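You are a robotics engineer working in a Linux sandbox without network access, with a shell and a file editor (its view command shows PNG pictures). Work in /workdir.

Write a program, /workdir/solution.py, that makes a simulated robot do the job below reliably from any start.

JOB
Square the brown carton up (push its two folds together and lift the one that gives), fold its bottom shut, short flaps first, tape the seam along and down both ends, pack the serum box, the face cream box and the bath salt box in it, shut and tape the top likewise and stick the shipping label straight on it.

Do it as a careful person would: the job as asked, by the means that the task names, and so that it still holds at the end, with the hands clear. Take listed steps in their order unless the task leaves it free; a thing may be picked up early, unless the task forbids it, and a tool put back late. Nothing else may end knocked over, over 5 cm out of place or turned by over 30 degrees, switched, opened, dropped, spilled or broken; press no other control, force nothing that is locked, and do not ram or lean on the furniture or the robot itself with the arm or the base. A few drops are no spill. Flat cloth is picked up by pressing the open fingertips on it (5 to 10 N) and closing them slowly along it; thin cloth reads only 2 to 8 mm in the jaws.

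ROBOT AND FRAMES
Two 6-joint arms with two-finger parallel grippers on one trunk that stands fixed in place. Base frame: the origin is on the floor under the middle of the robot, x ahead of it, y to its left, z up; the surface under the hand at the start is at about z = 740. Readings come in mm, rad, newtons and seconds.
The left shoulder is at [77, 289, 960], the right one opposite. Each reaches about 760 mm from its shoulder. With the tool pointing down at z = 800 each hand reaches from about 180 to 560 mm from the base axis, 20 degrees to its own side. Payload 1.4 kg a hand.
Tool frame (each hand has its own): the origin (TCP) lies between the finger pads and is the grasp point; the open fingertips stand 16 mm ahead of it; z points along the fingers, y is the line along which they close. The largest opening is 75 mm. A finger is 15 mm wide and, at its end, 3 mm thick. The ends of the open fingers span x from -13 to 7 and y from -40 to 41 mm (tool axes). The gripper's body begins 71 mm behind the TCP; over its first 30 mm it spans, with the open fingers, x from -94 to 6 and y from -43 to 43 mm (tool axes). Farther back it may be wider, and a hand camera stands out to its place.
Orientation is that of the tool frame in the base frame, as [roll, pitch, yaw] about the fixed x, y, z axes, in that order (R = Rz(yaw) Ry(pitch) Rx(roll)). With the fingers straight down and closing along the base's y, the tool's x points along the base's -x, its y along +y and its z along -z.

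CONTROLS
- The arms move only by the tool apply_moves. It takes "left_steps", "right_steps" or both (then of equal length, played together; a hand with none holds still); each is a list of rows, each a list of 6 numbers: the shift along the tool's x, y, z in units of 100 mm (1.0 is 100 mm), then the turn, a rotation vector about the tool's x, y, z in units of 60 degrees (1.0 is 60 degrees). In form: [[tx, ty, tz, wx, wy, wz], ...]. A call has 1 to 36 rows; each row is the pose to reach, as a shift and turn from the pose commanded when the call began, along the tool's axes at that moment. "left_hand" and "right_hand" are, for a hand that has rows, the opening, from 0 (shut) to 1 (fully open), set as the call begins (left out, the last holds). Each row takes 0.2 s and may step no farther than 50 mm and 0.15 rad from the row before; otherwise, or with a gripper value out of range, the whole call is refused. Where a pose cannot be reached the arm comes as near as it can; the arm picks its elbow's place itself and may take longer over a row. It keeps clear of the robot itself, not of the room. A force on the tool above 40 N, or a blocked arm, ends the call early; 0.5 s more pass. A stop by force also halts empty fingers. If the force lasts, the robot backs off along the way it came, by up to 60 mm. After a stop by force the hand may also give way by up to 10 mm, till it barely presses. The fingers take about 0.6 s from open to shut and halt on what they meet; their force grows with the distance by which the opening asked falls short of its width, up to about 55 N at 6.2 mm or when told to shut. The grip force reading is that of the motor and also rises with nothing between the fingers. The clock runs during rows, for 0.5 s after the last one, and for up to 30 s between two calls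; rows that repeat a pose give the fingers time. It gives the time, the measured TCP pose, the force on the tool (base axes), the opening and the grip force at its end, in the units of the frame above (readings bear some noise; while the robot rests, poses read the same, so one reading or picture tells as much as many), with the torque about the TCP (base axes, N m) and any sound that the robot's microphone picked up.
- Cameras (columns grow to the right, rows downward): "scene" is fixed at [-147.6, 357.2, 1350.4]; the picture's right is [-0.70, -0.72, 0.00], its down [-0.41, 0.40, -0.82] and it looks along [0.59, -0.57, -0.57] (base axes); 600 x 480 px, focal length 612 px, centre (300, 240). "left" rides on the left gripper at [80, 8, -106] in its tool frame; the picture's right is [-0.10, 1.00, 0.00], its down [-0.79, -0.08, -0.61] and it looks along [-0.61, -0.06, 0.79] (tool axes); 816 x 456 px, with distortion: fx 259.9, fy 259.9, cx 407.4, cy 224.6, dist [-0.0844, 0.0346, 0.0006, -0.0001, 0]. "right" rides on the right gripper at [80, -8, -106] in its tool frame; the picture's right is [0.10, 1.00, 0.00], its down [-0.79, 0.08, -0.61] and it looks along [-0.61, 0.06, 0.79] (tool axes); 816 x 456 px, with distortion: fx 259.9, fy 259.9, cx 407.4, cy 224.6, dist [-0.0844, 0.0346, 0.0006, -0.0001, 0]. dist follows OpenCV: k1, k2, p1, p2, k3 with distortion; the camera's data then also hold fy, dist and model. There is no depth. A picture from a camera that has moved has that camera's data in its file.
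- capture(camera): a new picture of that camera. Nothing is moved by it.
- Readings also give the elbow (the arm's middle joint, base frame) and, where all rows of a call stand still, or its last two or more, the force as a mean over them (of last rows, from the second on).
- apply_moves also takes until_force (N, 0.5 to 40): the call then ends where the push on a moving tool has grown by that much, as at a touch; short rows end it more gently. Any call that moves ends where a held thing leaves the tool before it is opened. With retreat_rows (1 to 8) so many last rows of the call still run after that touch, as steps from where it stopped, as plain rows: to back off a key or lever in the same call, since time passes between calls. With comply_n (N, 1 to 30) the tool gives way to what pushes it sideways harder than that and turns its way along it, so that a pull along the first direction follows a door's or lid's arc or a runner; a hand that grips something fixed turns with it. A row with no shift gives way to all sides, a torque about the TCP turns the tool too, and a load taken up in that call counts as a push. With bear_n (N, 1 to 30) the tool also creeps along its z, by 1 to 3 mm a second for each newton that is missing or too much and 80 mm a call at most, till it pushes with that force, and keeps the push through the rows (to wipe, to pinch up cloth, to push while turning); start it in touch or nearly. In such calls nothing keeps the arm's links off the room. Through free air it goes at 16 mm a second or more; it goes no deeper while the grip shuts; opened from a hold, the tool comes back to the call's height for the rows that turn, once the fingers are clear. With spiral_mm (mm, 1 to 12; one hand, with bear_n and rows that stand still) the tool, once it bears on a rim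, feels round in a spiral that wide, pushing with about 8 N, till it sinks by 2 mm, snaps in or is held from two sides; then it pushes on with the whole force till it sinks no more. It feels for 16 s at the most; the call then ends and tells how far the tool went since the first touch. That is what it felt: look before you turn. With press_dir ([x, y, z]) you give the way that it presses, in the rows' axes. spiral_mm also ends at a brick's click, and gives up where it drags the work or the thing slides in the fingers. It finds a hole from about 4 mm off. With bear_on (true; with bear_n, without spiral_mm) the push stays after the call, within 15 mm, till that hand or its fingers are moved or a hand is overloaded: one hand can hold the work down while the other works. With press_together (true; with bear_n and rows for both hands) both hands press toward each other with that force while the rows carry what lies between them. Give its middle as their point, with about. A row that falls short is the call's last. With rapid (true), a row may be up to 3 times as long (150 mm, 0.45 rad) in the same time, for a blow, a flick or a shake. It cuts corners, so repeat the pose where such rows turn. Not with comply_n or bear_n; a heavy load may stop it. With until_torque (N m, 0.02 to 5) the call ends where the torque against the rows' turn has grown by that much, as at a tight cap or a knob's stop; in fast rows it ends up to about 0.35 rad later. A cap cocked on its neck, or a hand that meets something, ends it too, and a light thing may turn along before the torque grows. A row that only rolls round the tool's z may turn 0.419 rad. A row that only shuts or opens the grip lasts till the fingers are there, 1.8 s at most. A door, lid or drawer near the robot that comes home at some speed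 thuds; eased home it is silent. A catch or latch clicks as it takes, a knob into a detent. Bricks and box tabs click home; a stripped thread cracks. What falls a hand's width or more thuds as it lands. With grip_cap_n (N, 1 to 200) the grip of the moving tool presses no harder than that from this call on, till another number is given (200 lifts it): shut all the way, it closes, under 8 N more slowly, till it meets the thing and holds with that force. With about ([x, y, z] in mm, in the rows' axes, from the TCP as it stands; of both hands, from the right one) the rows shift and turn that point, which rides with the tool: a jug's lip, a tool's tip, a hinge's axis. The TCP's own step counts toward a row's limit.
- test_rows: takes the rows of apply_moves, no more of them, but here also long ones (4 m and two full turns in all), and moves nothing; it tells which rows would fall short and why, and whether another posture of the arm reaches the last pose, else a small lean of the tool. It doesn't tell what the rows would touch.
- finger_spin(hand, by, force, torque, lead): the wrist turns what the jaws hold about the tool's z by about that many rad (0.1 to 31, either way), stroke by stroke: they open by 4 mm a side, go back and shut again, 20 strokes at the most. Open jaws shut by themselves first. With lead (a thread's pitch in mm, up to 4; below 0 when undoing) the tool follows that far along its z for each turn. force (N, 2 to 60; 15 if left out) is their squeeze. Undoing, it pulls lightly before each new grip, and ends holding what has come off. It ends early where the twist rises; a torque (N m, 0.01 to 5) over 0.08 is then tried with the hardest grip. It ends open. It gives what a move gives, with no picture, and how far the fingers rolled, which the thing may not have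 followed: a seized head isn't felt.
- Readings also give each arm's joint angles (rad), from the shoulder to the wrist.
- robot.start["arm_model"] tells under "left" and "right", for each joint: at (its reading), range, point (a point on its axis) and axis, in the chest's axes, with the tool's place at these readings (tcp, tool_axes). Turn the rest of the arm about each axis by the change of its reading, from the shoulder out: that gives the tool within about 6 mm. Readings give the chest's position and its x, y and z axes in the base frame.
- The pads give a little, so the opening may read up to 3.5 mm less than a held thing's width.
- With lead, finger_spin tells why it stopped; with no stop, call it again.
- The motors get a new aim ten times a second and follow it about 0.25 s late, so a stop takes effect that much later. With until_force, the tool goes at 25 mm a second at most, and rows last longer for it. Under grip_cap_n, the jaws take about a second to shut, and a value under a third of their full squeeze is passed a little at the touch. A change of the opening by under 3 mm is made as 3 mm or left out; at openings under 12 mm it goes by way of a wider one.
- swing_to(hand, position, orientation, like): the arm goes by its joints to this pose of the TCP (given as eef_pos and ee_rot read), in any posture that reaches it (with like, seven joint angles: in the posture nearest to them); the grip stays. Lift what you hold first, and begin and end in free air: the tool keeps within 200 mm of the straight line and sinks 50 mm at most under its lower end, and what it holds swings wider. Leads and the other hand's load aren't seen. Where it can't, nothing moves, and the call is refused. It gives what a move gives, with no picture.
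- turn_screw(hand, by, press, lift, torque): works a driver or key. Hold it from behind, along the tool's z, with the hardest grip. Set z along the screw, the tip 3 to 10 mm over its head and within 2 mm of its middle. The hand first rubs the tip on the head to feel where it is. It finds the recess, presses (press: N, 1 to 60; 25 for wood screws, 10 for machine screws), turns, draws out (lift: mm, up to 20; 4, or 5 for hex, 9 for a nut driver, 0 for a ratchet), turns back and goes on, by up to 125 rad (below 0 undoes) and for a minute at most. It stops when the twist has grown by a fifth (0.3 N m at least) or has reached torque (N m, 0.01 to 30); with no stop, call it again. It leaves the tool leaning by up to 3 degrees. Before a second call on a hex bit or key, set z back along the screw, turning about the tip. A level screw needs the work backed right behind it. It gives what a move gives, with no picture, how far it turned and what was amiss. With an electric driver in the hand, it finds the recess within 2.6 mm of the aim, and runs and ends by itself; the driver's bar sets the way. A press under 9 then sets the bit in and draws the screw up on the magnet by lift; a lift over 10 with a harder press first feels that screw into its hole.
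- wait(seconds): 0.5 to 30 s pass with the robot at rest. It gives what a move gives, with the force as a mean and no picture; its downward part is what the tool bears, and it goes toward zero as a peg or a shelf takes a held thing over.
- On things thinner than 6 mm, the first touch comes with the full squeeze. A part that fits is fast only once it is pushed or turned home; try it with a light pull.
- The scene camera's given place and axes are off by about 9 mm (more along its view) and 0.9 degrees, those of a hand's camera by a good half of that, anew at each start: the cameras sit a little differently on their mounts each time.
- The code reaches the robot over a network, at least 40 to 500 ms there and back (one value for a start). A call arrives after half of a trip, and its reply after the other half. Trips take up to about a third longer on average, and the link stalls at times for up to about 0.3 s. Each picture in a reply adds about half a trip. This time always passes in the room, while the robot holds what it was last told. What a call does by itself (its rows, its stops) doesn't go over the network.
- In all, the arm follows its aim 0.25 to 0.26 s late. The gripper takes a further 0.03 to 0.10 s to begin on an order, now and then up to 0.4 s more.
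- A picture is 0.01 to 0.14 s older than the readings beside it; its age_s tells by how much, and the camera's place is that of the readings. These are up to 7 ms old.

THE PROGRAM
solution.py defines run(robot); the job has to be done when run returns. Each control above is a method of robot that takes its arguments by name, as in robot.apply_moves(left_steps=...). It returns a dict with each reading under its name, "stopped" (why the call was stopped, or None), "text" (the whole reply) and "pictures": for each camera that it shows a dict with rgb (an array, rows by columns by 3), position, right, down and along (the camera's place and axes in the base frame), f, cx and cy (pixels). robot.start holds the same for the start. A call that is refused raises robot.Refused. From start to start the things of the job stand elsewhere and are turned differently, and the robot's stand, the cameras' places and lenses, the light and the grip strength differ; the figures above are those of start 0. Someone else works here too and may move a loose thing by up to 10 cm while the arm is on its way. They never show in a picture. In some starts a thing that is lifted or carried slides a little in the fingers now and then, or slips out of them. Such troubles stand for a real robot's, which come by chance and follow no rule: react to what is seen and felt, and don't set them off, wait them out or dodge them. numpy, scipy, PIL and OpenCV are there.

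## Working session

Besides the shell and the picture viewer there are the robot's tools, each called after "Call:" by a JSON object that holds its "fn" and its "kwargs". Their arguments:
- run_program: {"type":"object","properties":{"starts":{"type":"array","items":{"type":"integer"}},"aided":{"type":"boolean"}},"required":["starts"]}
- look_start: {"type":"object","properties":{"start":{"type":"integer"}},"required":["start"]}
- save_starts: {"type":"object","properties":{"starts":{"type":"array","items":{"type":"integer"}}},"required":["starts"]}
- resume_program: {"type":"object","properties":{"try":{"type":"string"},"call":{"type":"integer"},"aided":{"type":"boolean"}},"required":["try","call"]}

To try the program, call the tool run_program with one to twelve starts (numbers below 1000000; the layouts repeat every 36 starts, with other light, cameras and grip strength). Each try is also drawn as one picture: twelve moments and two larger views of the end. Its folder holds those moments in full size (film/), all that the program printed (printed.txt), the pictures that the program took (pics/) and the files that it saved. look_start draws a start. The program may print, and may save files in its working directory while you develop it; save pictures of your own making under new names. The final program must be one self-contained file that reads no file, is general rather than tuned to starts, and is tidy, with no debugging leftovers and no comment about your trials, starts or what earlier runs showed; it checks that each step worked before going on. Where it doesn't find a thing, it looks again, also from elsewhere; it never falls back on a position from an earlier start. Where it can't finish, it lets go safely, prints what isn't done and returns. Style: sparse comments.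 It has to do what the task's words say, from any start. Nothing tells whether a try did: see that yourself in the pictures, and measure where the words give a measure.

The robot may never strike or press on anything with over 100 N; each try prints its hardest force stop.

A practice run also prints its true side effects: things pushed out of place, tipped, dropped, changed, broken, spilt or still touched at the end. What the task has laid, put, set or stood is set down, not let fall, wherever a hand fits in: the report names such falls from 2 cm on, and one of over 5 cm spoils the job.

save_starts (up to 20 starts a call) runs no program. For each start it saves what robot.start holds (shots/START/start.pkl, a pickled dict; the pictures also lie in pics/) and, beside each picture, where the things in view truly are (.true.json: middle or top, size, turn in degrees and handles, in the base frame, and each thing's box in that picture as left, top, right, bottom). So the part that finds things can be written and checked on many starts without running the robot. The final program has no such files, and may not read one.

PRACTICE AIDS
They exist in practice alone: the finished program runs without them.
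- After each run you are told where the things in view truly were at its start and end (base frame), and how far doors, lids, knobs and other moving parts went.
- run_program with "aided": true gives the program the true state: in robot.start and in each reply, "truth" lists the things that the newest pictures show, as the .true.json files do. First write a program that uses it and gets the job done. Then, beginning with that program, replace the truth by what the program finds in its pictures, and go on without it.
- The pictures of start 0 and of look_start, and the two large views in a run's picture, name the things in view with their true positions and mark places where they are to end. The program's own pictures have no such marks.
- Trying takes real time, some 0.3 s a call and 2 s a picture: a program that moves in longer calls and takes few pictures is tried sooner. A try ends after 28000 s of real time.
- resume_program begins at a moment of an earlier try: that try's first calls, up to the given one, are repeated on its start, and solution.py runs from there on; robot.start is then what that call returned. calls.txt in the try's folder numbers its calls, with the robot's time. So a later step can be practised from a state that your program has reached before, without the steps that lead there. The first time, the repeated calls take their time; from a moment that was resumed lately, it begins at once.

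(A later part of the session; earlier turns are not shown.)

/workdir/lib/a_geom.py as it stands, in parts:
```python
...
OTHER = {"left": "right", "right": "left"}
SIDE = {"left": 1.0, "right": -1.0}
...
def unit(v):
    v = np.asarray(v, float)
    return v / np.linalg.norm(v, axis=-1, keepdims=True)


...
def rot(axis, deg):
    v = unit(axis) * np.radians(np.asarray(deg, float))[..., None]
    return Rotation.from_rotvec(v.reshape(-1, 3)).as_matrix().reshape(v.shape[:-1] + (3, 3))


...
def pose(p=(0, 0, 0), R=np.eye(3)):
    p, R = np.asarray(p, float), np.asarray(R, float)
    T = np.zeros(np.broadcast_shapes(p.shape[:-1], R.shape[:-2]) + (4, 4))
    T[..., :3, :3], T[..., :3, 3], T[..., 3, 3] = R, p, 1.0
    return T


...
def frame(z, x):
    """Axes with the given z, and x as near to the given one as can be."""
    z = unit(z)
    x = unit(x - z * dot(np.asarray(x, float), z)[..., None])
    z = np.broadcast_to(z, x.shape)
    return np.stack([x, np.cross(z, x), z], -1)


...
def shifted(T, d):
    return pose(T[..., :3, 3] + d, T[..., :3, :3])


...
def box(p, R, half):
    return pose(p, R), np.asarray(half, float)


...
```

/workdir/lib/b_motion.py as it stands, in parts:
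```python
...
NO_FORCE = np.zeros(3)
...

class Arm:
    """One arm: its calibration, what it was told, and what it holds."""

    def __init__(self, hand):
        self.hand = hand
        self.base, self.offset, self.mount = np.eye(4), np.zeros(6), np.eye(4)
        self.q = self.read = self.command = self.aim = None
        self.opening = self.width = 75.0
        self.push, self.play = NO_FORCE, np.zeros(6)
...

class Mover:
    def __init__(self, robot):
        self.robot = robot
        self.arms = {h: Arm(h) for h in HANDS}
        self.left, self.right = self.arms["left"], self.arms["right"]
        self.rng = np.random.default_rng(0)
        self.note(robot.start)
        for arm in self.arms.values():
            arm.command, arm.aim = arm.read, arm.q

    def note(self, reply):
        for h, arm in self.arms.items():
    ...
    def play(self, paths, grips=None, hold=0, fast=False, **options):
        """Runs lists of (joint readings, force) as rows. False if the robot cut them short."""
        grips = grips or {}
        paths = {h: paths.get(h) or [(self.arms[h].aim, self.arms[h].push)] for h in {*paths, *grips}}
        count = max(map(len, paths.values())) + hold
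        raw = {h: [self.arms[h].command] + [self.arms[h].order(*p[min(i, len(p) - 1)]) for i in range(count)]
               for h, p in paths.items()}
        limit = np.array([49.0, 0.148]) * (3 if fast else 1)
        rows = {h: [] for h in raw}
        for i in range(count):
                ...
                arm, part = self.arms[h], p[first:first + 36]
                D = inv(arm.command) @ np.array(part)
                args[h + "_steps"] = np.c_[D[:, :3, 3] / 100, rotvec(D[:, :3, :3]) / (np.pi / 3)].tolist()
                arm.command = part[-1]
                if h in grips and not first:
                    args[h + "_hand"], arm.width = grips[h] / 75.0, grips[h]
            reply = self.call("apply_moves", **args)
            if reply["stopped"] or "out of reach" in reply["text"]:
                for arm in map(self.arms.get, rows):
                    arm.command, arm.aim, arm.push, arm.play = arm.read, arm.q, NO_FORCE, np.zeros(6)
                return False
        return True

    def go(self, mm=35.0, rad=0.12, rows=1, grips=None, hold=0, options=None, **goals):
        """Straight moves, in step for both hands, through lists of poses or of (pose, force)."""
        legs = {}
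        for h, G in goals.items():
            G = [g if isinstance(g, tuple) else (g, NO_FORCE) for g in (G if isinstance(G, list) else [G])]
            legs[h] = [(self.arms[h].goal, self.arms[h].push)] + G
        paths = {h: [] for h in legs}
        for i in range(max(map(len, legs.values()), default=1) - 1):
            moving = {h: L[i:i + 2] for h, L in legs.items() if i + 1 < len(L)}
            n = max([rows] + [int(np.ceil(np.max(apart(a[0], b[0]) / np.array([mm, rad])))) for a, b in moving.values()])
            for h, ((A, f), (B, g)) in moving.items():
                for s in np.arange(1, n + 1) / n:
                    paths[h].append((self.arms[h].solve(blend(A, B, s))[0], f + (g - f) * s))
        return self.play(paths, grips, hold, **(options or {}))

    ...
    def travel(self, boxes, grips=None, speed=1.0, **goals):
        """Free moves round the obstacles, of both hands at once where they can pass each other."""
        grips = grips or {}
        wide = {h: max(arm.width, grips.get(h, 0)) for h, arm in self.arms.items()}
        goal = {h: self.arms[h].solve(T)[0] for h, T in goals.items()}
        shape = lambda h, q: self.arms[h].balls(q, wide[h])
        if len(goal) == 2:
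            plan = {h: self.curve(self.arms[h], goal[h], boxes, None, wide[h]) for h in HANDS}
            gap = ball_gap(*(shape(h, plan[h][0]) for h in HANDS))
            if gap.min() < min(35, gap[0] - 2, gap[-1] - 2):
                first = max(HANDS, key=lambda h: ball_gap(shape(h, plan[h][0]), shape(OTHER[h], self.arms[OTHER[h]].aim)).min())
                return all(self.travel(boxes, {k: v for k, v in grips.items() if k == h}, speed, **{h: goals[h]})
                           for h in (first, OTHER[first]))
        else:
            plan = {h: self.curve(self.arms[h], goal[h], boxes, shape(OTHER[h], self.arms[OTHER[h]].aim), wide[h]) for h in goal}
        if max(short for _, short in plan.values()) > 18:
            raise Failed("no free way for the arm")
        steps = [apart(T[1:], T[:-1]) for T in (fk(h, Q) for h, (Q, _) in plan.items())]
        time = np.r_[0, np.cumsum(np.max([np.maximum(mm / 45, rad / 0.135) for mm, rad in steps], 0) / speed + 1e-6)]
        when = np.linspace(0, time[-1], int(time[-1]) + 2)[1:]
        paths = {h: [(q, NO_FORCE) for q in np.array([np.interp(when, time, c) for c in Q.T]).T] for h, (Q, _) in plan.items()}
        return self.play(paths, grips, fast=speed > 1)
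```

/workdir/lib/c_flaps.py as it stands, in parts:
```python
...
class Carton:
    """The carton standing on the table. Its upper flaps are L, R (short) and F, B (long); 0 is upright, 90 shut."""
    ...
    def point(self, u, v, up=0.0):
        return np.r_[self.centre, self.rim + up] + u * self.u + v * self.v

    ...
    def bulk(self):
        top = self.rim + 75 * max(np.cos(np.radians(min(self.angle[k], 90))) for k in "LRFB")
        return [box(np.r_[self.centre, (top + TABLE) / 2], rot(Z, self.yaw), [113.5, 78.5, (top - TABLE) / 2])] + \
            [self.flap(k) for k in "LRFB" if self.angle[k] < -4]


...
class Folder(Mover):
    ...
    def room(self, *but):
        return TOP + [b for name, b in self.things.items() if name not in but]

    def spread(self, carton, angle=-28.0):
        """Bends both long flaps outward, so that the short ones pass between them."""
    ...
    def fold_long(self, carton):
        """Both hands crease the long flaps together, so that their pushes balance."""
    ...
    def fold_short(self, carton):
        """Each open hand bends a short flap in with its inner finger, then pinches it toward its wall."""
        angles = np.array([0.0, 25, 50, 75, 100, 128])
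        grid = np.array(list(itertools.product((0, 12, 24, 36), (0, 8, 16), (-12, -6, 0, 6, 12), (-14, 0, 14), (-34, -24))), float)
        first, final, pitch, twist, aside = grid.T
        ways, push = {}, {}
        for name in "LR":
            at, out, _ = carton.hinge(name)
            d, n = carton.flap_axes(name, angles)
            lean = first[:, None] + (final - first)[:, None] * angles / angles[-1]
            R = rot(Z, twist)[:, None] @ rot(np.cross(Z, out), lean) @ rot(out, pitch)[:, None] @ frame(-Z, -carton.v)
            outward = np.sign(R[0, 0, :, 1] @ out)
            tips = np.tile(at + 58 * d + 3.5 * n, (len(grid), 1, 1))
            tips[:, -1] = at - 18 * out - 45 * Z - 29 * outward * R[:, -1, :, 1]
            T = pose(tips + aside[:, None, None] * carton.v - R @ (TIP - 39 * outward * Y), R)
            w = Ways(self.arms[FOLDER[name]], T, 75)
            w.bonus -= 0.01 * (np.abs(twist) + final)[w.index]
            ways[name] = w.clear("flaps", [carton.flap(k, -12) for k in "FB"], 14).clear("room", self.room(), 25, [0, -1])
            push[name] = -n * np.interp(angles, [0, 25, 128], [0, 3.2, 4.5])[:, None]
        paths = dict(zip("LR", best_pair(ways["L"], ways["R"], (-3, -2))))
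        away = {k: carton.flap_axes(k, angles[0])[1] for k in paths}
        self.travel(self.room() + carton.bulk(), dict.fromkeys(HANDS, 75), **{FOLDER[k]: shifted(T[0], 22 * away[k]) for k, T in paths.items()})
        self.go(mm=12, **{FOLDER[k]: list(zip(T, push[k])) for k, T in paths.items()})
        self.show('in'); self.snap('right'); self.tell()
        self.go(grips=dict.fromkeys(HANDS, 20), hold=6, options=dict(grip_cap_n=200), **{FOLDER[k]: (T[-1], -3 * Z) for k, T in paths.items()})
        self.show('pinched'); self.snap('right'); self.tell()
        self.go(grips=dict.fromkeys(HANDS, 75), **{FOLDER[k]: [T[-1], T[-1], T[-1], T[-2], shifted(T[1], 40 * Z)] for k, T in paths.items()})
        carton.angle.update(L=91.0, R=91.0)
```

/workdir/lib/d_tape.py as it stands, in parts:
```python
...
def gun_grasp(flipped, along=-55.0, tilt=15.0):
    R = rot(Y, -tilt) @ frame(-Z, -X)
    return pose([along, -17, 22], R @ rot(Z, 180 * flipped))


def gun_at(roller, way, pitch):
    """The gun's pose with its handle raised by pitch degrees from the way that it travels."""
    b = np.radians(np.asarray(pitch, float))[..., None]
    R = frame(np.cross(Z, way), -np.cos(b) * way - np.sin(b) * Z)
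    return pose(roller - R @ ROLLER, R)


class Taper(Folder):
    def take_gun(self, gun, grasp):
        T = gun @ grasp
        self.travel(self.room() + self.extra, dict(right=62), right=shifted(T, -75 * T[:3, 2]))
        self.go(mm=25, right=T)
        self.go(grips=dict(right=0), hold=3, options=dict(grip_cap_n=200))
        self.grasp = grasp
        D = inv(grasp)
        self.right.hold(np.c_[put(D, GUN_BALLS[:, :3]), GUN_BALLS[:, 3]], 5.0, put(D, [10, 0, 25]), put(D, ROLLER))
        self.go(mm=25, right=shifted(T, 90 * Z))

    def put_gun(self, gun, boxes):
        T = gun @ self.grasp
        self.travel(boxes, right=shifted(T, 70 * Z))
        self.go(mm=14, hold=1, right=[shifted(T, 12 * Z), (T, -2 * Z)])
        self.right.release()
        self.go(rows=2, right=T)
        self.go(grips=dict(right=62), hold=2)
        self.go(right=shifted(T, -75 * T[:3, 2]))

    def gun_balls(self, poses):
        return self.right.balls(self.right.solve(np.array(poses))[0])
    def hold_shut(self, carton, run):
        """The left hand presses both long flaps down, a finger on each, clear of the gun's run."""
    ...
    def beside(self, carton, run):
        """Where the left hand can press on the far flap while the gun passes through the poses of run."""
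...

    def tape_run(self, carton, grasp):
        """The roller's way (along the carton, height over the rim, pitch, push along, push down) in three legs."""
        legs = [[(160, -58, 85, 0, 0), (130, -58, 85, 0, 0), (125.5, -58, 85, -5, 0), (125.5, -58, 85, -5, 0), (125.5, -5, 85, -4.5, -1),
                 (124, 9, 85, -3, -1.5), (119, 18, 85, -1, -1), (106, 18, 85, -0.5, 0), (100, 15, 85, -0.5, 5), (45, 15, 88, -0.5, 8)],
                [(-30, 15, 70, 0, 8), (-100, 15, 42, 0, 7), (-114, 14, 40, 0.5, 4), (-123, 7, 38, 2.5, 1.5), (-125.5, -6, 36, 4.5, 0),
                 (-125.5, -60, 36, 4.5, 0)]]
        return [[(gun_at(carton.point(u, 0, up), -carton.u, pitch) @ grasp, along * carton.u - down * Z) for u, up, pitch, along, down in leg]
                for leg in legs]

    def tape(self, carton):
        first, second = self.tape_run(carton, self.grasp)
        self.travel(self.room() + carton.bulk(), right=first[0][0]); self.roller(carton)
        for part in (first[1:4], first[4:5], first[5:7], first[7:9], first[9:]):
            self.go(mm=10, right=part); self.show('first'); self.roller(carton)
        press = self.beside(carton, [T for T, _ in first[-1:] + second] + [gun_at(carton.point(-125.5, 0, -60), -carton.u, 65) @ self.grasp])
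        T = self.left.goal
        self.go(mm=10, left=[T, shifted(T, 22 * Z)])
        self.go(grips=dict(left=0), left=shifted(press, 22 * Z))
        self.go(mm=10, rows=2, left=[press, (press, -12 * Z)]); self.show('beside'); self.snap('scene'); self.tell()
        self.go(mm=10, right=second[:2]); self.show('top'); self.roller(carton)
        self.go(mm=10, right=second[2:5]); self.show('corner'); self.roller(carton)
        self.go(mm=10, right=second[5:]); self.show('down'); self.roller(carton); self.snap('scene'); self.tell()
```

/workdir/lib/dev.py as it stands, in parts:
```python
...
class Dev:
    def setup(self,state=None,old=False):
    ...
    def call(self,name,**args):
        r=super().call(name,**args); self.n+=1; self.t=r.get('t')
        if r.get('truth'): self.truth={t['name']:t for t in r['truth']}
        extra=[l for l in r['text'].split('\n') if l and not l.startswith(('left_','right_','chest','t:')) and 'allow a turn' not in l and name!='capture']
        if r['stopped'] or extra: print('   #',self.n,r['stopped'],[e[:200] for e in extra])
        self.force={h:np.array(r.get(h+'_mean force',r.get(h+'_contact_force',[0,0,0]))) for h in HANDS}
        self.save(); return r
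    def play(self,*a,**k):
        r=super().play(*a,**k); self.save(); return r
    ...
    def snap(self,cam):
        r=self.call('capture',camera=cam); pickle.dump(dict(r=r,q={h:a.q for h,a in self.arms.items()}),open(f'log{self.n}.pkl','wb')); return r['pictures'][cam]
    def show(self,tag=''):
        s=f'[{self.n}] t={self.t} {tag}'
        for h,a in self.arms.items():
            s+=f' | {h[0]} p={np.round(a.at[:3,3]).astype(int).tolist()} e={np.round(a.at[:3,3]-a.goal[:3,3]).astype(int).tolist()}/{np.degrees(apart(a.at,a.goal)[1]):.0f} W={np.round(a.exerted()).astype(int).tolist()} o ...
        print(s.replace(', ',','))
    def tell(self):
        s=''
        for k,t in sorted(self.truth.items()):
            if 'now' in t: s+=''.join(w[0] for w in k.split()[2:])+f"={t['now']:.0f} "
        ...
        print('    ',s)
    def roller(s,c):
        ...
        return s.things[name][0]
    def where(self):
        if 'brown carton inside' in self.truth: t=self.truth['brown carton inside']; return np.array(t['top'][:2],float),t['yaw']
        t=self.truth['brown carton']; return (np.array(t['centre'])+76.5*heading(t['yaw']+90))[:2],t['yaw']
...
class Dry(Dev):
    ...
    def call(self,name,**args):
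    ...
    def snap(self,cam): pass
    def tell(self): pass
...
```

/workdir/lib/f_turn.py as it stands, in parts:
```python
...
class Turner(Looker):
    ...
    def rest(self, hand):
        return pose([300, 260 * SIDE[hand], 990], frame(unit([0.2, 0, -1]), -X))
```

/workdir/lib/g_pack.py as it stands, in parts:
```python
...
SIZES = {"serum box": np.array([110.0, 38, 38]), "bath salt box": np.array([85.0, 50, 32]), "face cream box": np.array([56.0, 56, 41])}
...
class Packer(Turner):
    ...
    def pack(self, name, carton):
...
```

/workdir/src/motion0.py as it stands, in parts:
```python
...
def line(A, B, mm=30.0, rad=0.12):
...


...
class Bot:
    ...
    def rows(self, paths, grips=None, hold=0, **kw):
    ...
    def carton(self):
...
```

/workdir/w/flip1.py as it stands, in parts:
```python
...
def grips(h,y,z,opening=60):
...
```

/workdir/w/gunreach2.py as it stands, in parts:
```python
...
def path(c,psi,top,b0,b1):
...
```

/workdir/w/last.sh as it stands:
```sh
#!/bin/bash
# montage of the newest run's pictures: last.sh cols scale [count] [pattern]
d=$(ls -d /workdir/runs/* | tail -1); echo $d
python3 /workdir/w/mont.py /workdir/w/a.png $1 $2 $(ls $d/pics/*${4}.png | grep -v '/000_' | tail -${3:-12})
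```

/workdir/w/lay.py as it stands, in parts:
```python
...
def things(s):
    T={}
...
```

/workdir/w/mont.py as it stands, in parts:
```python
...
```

```bash
cd /workdir; head -14 runs/066_start19/printed.txt | cut -c1-330; bash w/last.sh 2 1.0 2 right
```

```text
   pair gap 57.0 [{'reach': 2.0, 'trunk': 8.0, 'slope': 2.2, 'carton': 2.5, 'room': 3.2}, {'reach': 1.5, 'trunk': 7.1, 'slope': 2.1, 'carton': 3.1, 'room': 5.8}]
[216] t=435.2 spread | l p=[535,-97,916] e=[-3,-8,3]/1 W=[3,4,0] o=0.0 | r p=[420,-240,913] e=[1,2,-3]/0 W=[-3,-4,1] o=0.0
   pack serum box -2.107038503240801 {'reach': 1.6, 'trunk': 8.0, 'carton': 0.8}
   stage left [0. 0. 0. 0.] [250.  90.] {'reach': 3.2, 'trunk': 2.4, 'room': 1.7, 'pick': 1.4, 'next': 1.7}
[223] t=450.4 grip | l p=[254,187,771] e=[-3,-2,-2]/1 W=[0,0,2] o=37.4 | r p=[300,-259,991] e=[0,1,1]/0 W=[0,0,0] o=0.0
[224] t=451.6 lifted | l p=[256,186,824] e=[-1,-3,1]/0 W=[1,1,-2] o=37.4 | r p=[299,-259,990] e=[-1,1,0]/0 W=[0,0,0] o=0.0
[227] t=456.0 down | l p=[245,92,771] e=[-5,2,-2]/1 W=[0,0,0] o=37.4 | r p=[299,-259,990] e=[-1,1,0]/0 W=[0,0,0] o=0.0
   # 232 None ['right hand out of reach, approached as far as the arm can: row 11 (row 11: the arm would meet the other arm; short by 27.0 mm and 0.087 rad)']
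   # 233 None ['right hand out of reach, approached as far as the arm can: row 1 (row 1: the arm would meet the other arm; short by 25.0 mm and 0.052 rad)']
[234] t=472.9 grip | l p=[298,260,990] e=[-2,0,0]/0 W=[0,0,0] o=62.3 | r p=[231,72,884] e=[-1,1,-1]/0 W=[0,0,0] o=0.0
   # 235 None ['right hand out of reach, approached as far as the arm can: row 1 (row 1: the arm would meet the other arm; short by 24.0 mm and 0.087 rad)']
[235] t=473.9 lifted | l p=[298,260,990] e=[-2,0,0]/0 W=[0,0,0] o=62.3 | r p=[232,72,884] e=[0,0,0]/0 W=[0,0,-1] o=0.0
[238] t=483.5 down | l p=[298,260,990] e=[-2,0,0]/0 W=[0,0,0] o=62.3 | r p=[510,-139,774] e=[-3,5,-10]/1 W=[0,-2,2] o=0.0
[('serum box', [246.0, 94.0, 759.0], 90.0, 0), ('face cream box', [382.0, 232.0, 760.0], -85.0, 0), ('bath salt box', [360.0, 64.0, 756.0], 33.0, 0)]
/workdir/runs/066_start19
```

View /workdir/w/a.png

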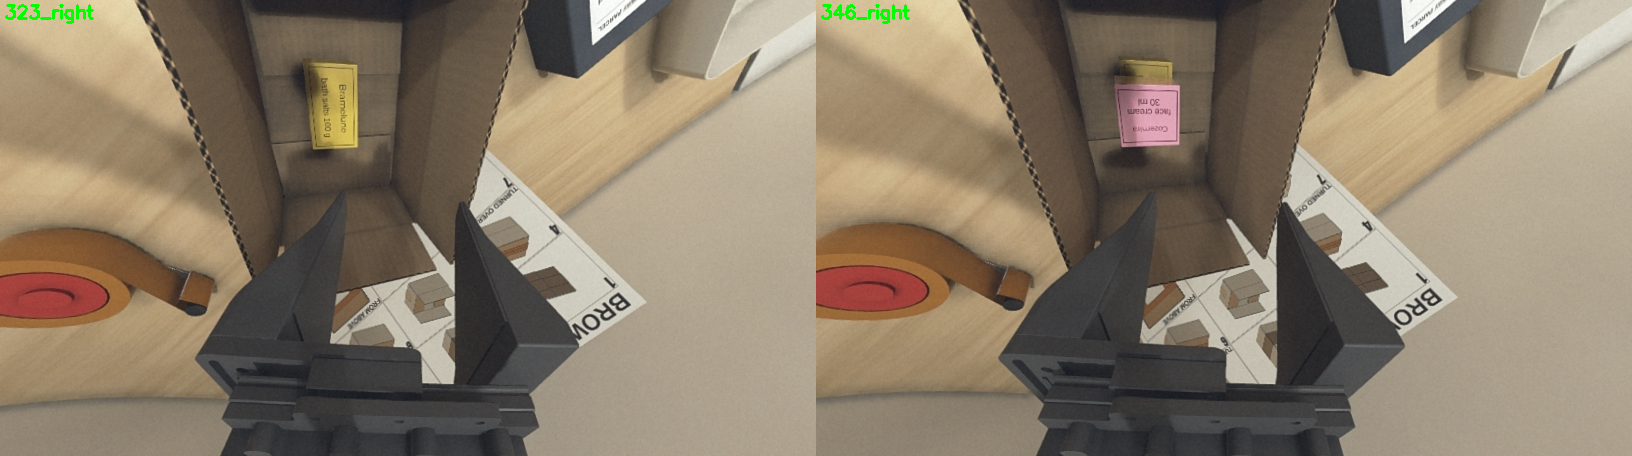

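```bash
cd /workdir
python3 - <<'E'
s=open('/workdir/lib/b_motion.py').read()
s=s.replace('''                for arm in map(self.arms.get, rows):
                    arm.command, arm.aim, arm.push, arm.play = arm.read, arm.q, NO_FORCE, np.zeros(6)
                return False
        return True
''','''                for h in rows:
                    self.settle(self.arms[h])
                raise Stopped(reply["stopped"] or "a pose is out of reach")
            self.heard += "".join(line for line in reply["text"].splitlines() if line.startswith("heard"))

    def settle(self, arm):
        """After a call that was cut short, sets the arm's command to where it stands."""
        arm.command, arm.aim, arm.push, arm.play = arm.read, arm.q, NO_FORCE, np.zeros(6)
        try:
            self.call("swing_to", hand=arm.hand, position=arm.read[:3, 3].tolist(), like=np.insert(arm.q, 2, 0.0).tolist(),
                      orientation=Rotation.from_matrix(arm.read[:3, :3]).as_euler("xyz").tolist())
        except self.robot.Refused:
            pass
''')
s=s.replace('''class Arm:''','''class Stopped(Failed):
    pass


class Arm:''')
s=s.replace('''class Mover:
''','''class Mover:
    heard = ""

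''')
s=s.replace('''as rows. False if the robot cut them short."""''','''as rows."""''')
s=s.replace('''                return all(self.travel(boxes, {k: v for k, v in grips.items() if k == h}, speed, **{h: goals[h]})
                           for h in (first, OTHER[first]))
''','''                for h in (first, OTHER[first]):
                    self.travel(boxes, {k: v for k, v in grips.items() if k == h}, speed, **{h: goals[h]})
                return
''').replace("return self.play(","self.play(")
open('/workdir/lib/b_motion.py','w').write(s)
s=open('/workdir/lib/f_turn.py').read()
s=s.replace('pose([300, 260 * SIDE[hand], 990], frame(unit([0.2, 0, -1]), -X))','pose([300, 380 * SIDE[hand], 980], frame(unit([0.2, 0, -1]), -X))')
open('/workdir/lib/f_turn.py','w').write(s)
s=open('/workdir/lib/d_tape.py').read()
a=s.index('    def tape_run')
s=s[:a]+'''    def tape_run(self, carton, grasp):
        """The roller's way in legs of (along the carton, height over the rim, pitch, push along, push down)."""
        legs = dict(near=[(160, -58, 85, 0, 0)],
                    up=[(130, -58, 85, 0, 0), (125.5, -58, 85, -5, 0), (125.5, -58, 85, -5, 0), (125.5, -5, 85, -4.5, -1)],
                    over=[(124, 9, 85, -3, -1.5), (119, 18, 85, -1, -1), (106, 18, 85, -0.5, 0), (100, 15, 85, -0.5, 5), (45, 15, 88, -0.5, 8)],
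                    along=[(-30, 15, 70, 0, 8), (-100, 15, 44, 0, 7), (-110, 15, 42, 0, 5), (-120, 15, 42, -1, 2.5), (-132, 13, 42, -1, 0)],
                    off=[(-133, -8, 41, 0, 0)],
                    down=[(-125.5, -8, 41, 4.5, 0), (-125.5, -8, 41, 4.5, 0), (-125.5, -70, 41, 4.5, 0)],
                    cut=[(-125.5, up, pitch, 4.5, 0) for up, pitch in ((-70, 50), (-70, 55), (-69, 59), (-66, 62), (-60, 65))],
                    away=[(-165, -50, 55, 0, 0)])
        return {k: [(gun_at(carton.point(u, 0, up), -carton.u, pitch) @ grasp, along * carton.u - down * Z) for u, up, pitch, along, down in leg]
                for k, leg in legs.items()}

    def tape(self, carton):
        run = self.tape_run(carton, self.grasp)
        poses = lambda *legs: [T for leg in legs for T, _ in run[leg]]
        self.hold_shut(carton, poses("up", "over"))
        self.travel(self.room() + carton.bulk(), right=poses("near")[0]); self.roller(carton)
        for leg in ("up", "over"):
            self.go(mm=10, right=run[leg]); self.show(leg); self.roller(carton)
        press, T = self.beside(carton, poses("over")[-1:] + poses("along", "down", "cut")), self.left.goal
        self.go(mm=10, left=[T, shifted(T, 22 * Z)])
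        self.go(grips=dict(left=0), left=shifted(press, 22 * Z))
        self.go(mm=10, rows=2, left=[press, (press, -12 * Z)]); self.show('beside'); self.snap('scene'); self.tell()
        for leg in ("along", "off", "down"):
            self.go(mm=10, right=run[leg]); self.show(leg); self.roller(carton)
        self.heard = ""
        for key in run["cut"]:
            self.go(right=key); self.roller(carton)
            if "snap" in self.heard:
                break
        self.go(mm=14, right=run["away"])
        self.go(left=[press, shifted(press, 35 * Z)])
'''
s=s.replace('''self.travel(self.room() + self.extra, dict(right=62), right=shifted(T, -75 * T[:3, 2]))
''','''self.travel(self.room() + boxes, dict(right=62), right=shifted(T, -75 * T[:3, 2]))
        del self.things["gun"]
''').replace("def take_gun(self, gun, grasp)","def take_gun(self, gun, grasp, boxes)")
s=s.replace('''        self.go(right=shifted(T, -75 * T[:3, 2]))
''','''        self.go(right=shifted(T, -75 * T[:3, 2]))
        self.things["gun"] = gun @ pose([0, 0, 30]), np.array([155.0, 65, 30])
''')
open('/workdir/lib/d_tape.py','w').write(s)
s=open('/workdir/lib/c_flaps.py').read()
s=s.replace("self.show('in'); self.snap('right'); self.tell()","self.show('in')").replace("self.show('pinched'); self.snap('right'); self.tell()","self.show('pinched'); self.snap('scene'); self.tell()")
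open('/workdir/lib/c_flaps.py','w').write(s)
s=open('/workdir/lib/dev.py').read()
s=s.replace('''    def where(self):''','''    def measure(s,c):
        s.snap('scene')
        if not isinstance(s,Dry): c.centre,c.yaw=s.where()
        s.tell()
    def where(self):''')
open('/workdir/lib/dev.py','w').write(s)
E
cat > solution.py <<'E'
import sys; sys.path.insert(0,'/workdir/lib')
from dev import *
from g_pack import *
class B(Dev,Packer): pass
def run(robot):
    b=B(robot).setup('065_start19/state214'); b.edge=195
    c=Carton((483,-167),-41,847)
    for n,p,y in (('bath salt box',(360,64,756),33),('serum box',(257,189,759),96),('face cream box',(382,232,760),-85)): b.things[n]=box(p,rot(Z,y),SIZES[n]/2)
    for k in ('salt','serum','cream'): b.things.pop(k,None)
    b.things['feeder']=box([565,131,777],rot(Z,-88),[60,72,38])
    b.spread(c)
    b.travel(b.room()+c.bulk(),left=b.rest('left'))
    for n in SIZES:
        b.pack(n,c); b.snap('right'); print([(k,t['centre'],t['yaw'],t['tilt']) for k,t in b.truth.items() if k in SIZES]); b.measure(c)
    b.fold_short(c); b.measure(c)
    b.fold_long(c); b.measure(c)
    b.travel(b.room()+c.bulk(),left=b.rest('left'))
    b.take_gun(pose([403,-560,740],rot(Z,45)),gun_grasp(1),c.bulk())
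    b.tape(c); b.measure(c)
E
python3 /tmp/d.py 2>&1 | grep -v '^\[\|roller' | cut -c1-200
```

```text
   pair gap 57.0 [{'reach': 2.0, 'trunk': 8.0, 'slope': 2.2, 'carton': 2.5, 'room': 3.2}, {'reach': 1.5, 'trunk': 7.1, 'slope': 2.1, 'carton': 3.1, 'room': 5.8}]
   pack serum box -2.107038503240801 {'reach': 1.6, 'trunk': 8.0, 'carton': 0.8}
   stage left [0. 0. 0. 0.] [250.  90.] {'reach': 3.2, 'trunk': 2.4, 'room': 1.7, 'pick': 1.4, 'next': 1.7}
   pack bath salt box 0.7470215119689078 {'reach': 1.5, 'trunk': 8.0, 'carton': 1.0}
   pack face cream box -2.4507138341463452 {'reach': 1.7, 'trunk': 8.0, 'carton': 0.9}
   stage left [180.   0.   0.   0.] [340.  60.] {'reach': 2.4, 'trunk': 4.3, 'room': 2.0, 'pick': 1.4, 'next': 2.0}
   pair gap 96.0 [{'reach': 2.0, 'trunk': 4.2, 'flaps': 1.5, 'room': 2.2}, {'reach': 0.1, 'trunk': 8.0, 'flaps': 0.6, 'room': 1.1}]
   pair gap 36.0 [{'reach': 3.2, 'trunk': 7.1, 'slope': 1.6, 'carton': 1.6, 'room': 2.8}, {'reach': 2.7, 'trunk': 5.9, 'slope': 1.7, 'carton': 2.9, 'room': 4.4}]
   hold [-1. 30.  0.  0.] {'reach': 2.4, 'trunk': 6.7, 'gun': 1.6, 'room': 4.4}
   beside {'reach': 1.7, 'trunk': 8.0, 'gun': 0.8, 'slope': 2.4, 'room': 2.7} [[0.56, -23.07], [-0.49, 65.1], [-0.67, 18.46]]
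2.653858184814453
```

Call:
{"fn": "resume_program", "kwargs": {"try": "065_start19", "call": 214, "aided": true}}

```text
start 19: the program crashed; ended at 579 s after 71 calls; force stops 1, the hardest at 40 N; side effects: carton back top is still touched; carton is still touched; carton right top is still touched; carton front top is still touched; picture: runs/067_start19/film.png
truly, at the start (base frame, mm): brown carton middle [385.0, -148.0, 742.0], turned -75.0 degrees; serum box middle [257.0, 189.0, 759.0], turned 96.0 degrees; brown carton inside top [342.0, -159.0, 818.0], turned -75.0 degrees; face cream box middle [382.0, 232.0, 760.0], turned -85.0 degrees; bath salt box middle [360.0, 64.0, 756.0], turned 33.0 degrees; shipping label middle [539.0, 130.0, 815.0], turned -88.0 degrees; brown carton left bottom flap middle [294.0, -136.0, 748.0], turned to 0.0 degrees (shut 90.0, open 0.0); brown carton front bottom flap middle [299.0, -171.0, 742.0], turned to 0.0 degrees (shut 90.0, open 0.0); brown carton left wall middle [375.0, -114.0, 748.0], turned to 2.0 degrees (shut 90.0, open 0.0); brown carton left top flap middle [457.0, -91.0, 748.0], turned to 0.0 degrees (shut 90.0, open 0.0); brown carton back bottom flap middle [339.0, -316.0, 751.0], turned to 0.0 degrees (shut 90.0, open 0.0); brown carton front top flap middle [470.0, -124.0, 742.0], turned to 0.0 degrees (shut 90.0, open 0.0); brown carton back wall middle [424.0, -292.0, 751.0], turned to 178.0 degrees (shut 90.0, open 0.0); brown carton right bottom flap middle [352.0, -348.0, 744.0], turned to -0.0 degrees (shut 90.0, open 0.0); brown carton back top flap middle [510.0, -269.0, 751.0], turned to 0.0 degrees (shut 90.0, open 0.0); red tape gun middle [435.0, -466.0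, 769.0], turned 4.0 degrees
truly, at the end (base frame, mm): brown carton middle [568.0, -135.0, 792.0], turned -31.0 degrees; serum box middle [546.0, -161.0, 770.0], turned -32.0 degrees; face cream box middle [525.0, -209.0, 810.0], turned -122.0 degrees; bath salt box middle [524.0, -214.0, 774.0], turned -32.0 degrees; shipping label middle [539.0, 130.0, 815.0], turned -88.0 degrees; brown carton front top flap middle [585.0, -108.0, 870.0], turned to -35.1 degrees (shut 90.0, open 0.0); brown carton front bottom flap middle [545.0, -173.0, 746.0], turned to 90.1 degrees (shut 90.0, open 0.0); brown carton right wall middle [627.0, -260.0, 801.0], turned to 87.4 degrees (shut 90.0, open 0.0); brown carton right bottom flap middle [590.0, -246.0, 755.0], turned to 89.8 degrees (shut 90.0, open 0.0); brown carton right top flap middle [638.0, -254.0, 885.0], turned to -10.0 degrees (shut 90.0, open 0.0); brown carton back bottom flap middle [511.0, -241.0, 756.0], turned to 90.1 degrees (shut 90.0, open 0.0); brown carton back wall middle [494.0, -269.0, 811.0], turned to 92.5 degrees (shut 90.0, open 0.0); brown carton back top flap middle [495.0, -267.0, 899.0], turned to -14.6 degrees (shut 90.0, open 0.0); brown carton left bottom flap middle [466.0, -167.0, 755.0], turned to 89.8 degrees (shut 90.0, open 0.0); brown carton left wall middle [435.0, -144.0, 801.0], turned to 87.4 degrees (shut 90.0, open 0.0); brown carton left top flap middle [442.0, -135.0, 886.0], turned to 1.4 degrees (shut 90.0, open 0.0)
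truly, parts that move: brown carton left bottom flap turns from 90 (shut) to 0 (open) degrees: 0 at the start, 0 to 90.4 on the way, 89.8 at the end; brown carton front bottom flap turns from 90 (shut) to 0 (open) degrees: 0 at the start, 0 to 90.3 on the way, 90.1 at the end; brown carton left wall turns from 90 (shut) to 0 (open) degrees: 2 at the start, 2 to 87.5 on the way, 87.4 at the end; brown carton left top flap turns from 90 (shut) to 0 (open) degrees: 0 at the start, 0 to 1.5 on the way, 1.4 at the end; brown carton back bottom flap turns from 90 (shut) to 0 (open) degrees: 0 at the start, 0 to 90.3 on the way, 90.1 at the end; brown carton front top flap turns from 90 (shut) to 0 (open) degrees: 0 at the start, -35.9 to 1.5 on the way, -35.1 at the end; brown carton back wall turns from 90 (shut) to 0 (open) degrees: 178 at the start, 92.5 to 178 on the way, 92.5 at the end; brown carton right bottom flap turns from 90 (shut) to 0 (open) degrees: -0 at the start, -0 to 90 on the way, 89.8 at the end
('serum box', [509.0, -135.0, 766.0], -42.0, 0), ('face cream box', [475.0, -185.0, 800.0], -132.0, 0), ('bath salt box', [478.0, -184.0, 763.0], -41.0, 0)]
     carton [533, -115, 792] yaw -41 tilt 90 bbf=90 btf=-6 bw=92 fbf=90 ftf=-7 lbf=90 ltf=2 lw=88 rbf=90 rtf=-1 rw=88 
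   pair gap 78.0 [{'reach': 2.2, 'trunk': 8.0, 'flaps': 1.6, 'room': 1.9}, {'reach': -12.2, 'trunk': 8.0, 'flaps': -1.1, 'room': -0.5}]
[280] t=571.8 in | l p=[452,8,789] e=[-26,22,-26]/8 W=[0,0,0] o=74.9 | r p=[581,-169,842] e=[-8,-3,32]/1 W=[4,-2,-12] o=74.9
[281] t=574.2 pinched | l p=[463,-3,791] e=[-15,11,-23]/4 W=[-1,0,2] o=19.9 | r p=[581,-165,830] e=[-8,1,20]/2 W=[0,-1,-8] o=20.6
     carton [568, -138, 792] yaw -33 tilt 83 bbf=90 btf=-9 bw=92 fbf=90 ftf=-36 lbf=90 ltf=1 lw=88 rbf=90 rtf=-1 rw=88 
   # 283 stopped in row 4 (right hand): the force on the tool passed its limit at 40 N (the readings are from after the stop); the commanded pose is now the measured one ['stops so far: 1, the hardest at 40 N', 'stopped in row 4 (right hand): the force on the tool passed its limit at 40 N (the readings are from after the stop); the commanded pose is now the measured one']
   # 284 None ['stops so far: 1, the hardest at 40 N']
   # 285 None ['stops so far: 1, the hardest at 40 N']
Traceback (most recent call last):
  File "solution.py", line 15, in run
    b.fold_short(c); b.measure(c)
    ~~~~~~~~~~~~^^^
  File "/workdir/lib/c_flaps.py", line 213, in fold_short
    self.go(grips=dict.fromkeys(HANDS, 75), **{FOLDER[k]: [T[-1], T[-1], T[-1], T[-2], shifted(T[1], 40 * Z)] for k, T in paths.items()})
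    ~~~~~~~^^^^^^^^^^^^^^^^^^^^^^^^^^^^^^^^^^^^^^^^^^^^^^^^^^^^^^^^^^^^^^^^^^^^^^^^^^^^^^^^^^^^^^^^^^^^^^^^^^^^^^^^^^^^^^^^^^^^^^^^^^^^^^
  File "/workdir/lib/b_motion.py", line 159, in go
    self.play(paths, grips, hold, **(options or {}))
    ~~~~~~~~~^^^^^^^^^^^^^^^^^^^^^^^^^^^^^^^^^^^^^^^
  File "/workdir/lib/dev.py", line 26, in play
    r=super().play(*a,**k); self.save(); return r
  File "/workdir/lib/b_motion.py", line 134, in play
    raise Stopped(reply["stopped"] or "a pose is out of reach")
b_motion.Stopped: stopped in row 4 (right hand): the force on the tool passed its limit at 40 N (the readings are from after the stop); the commanded pose is now the measured one
```

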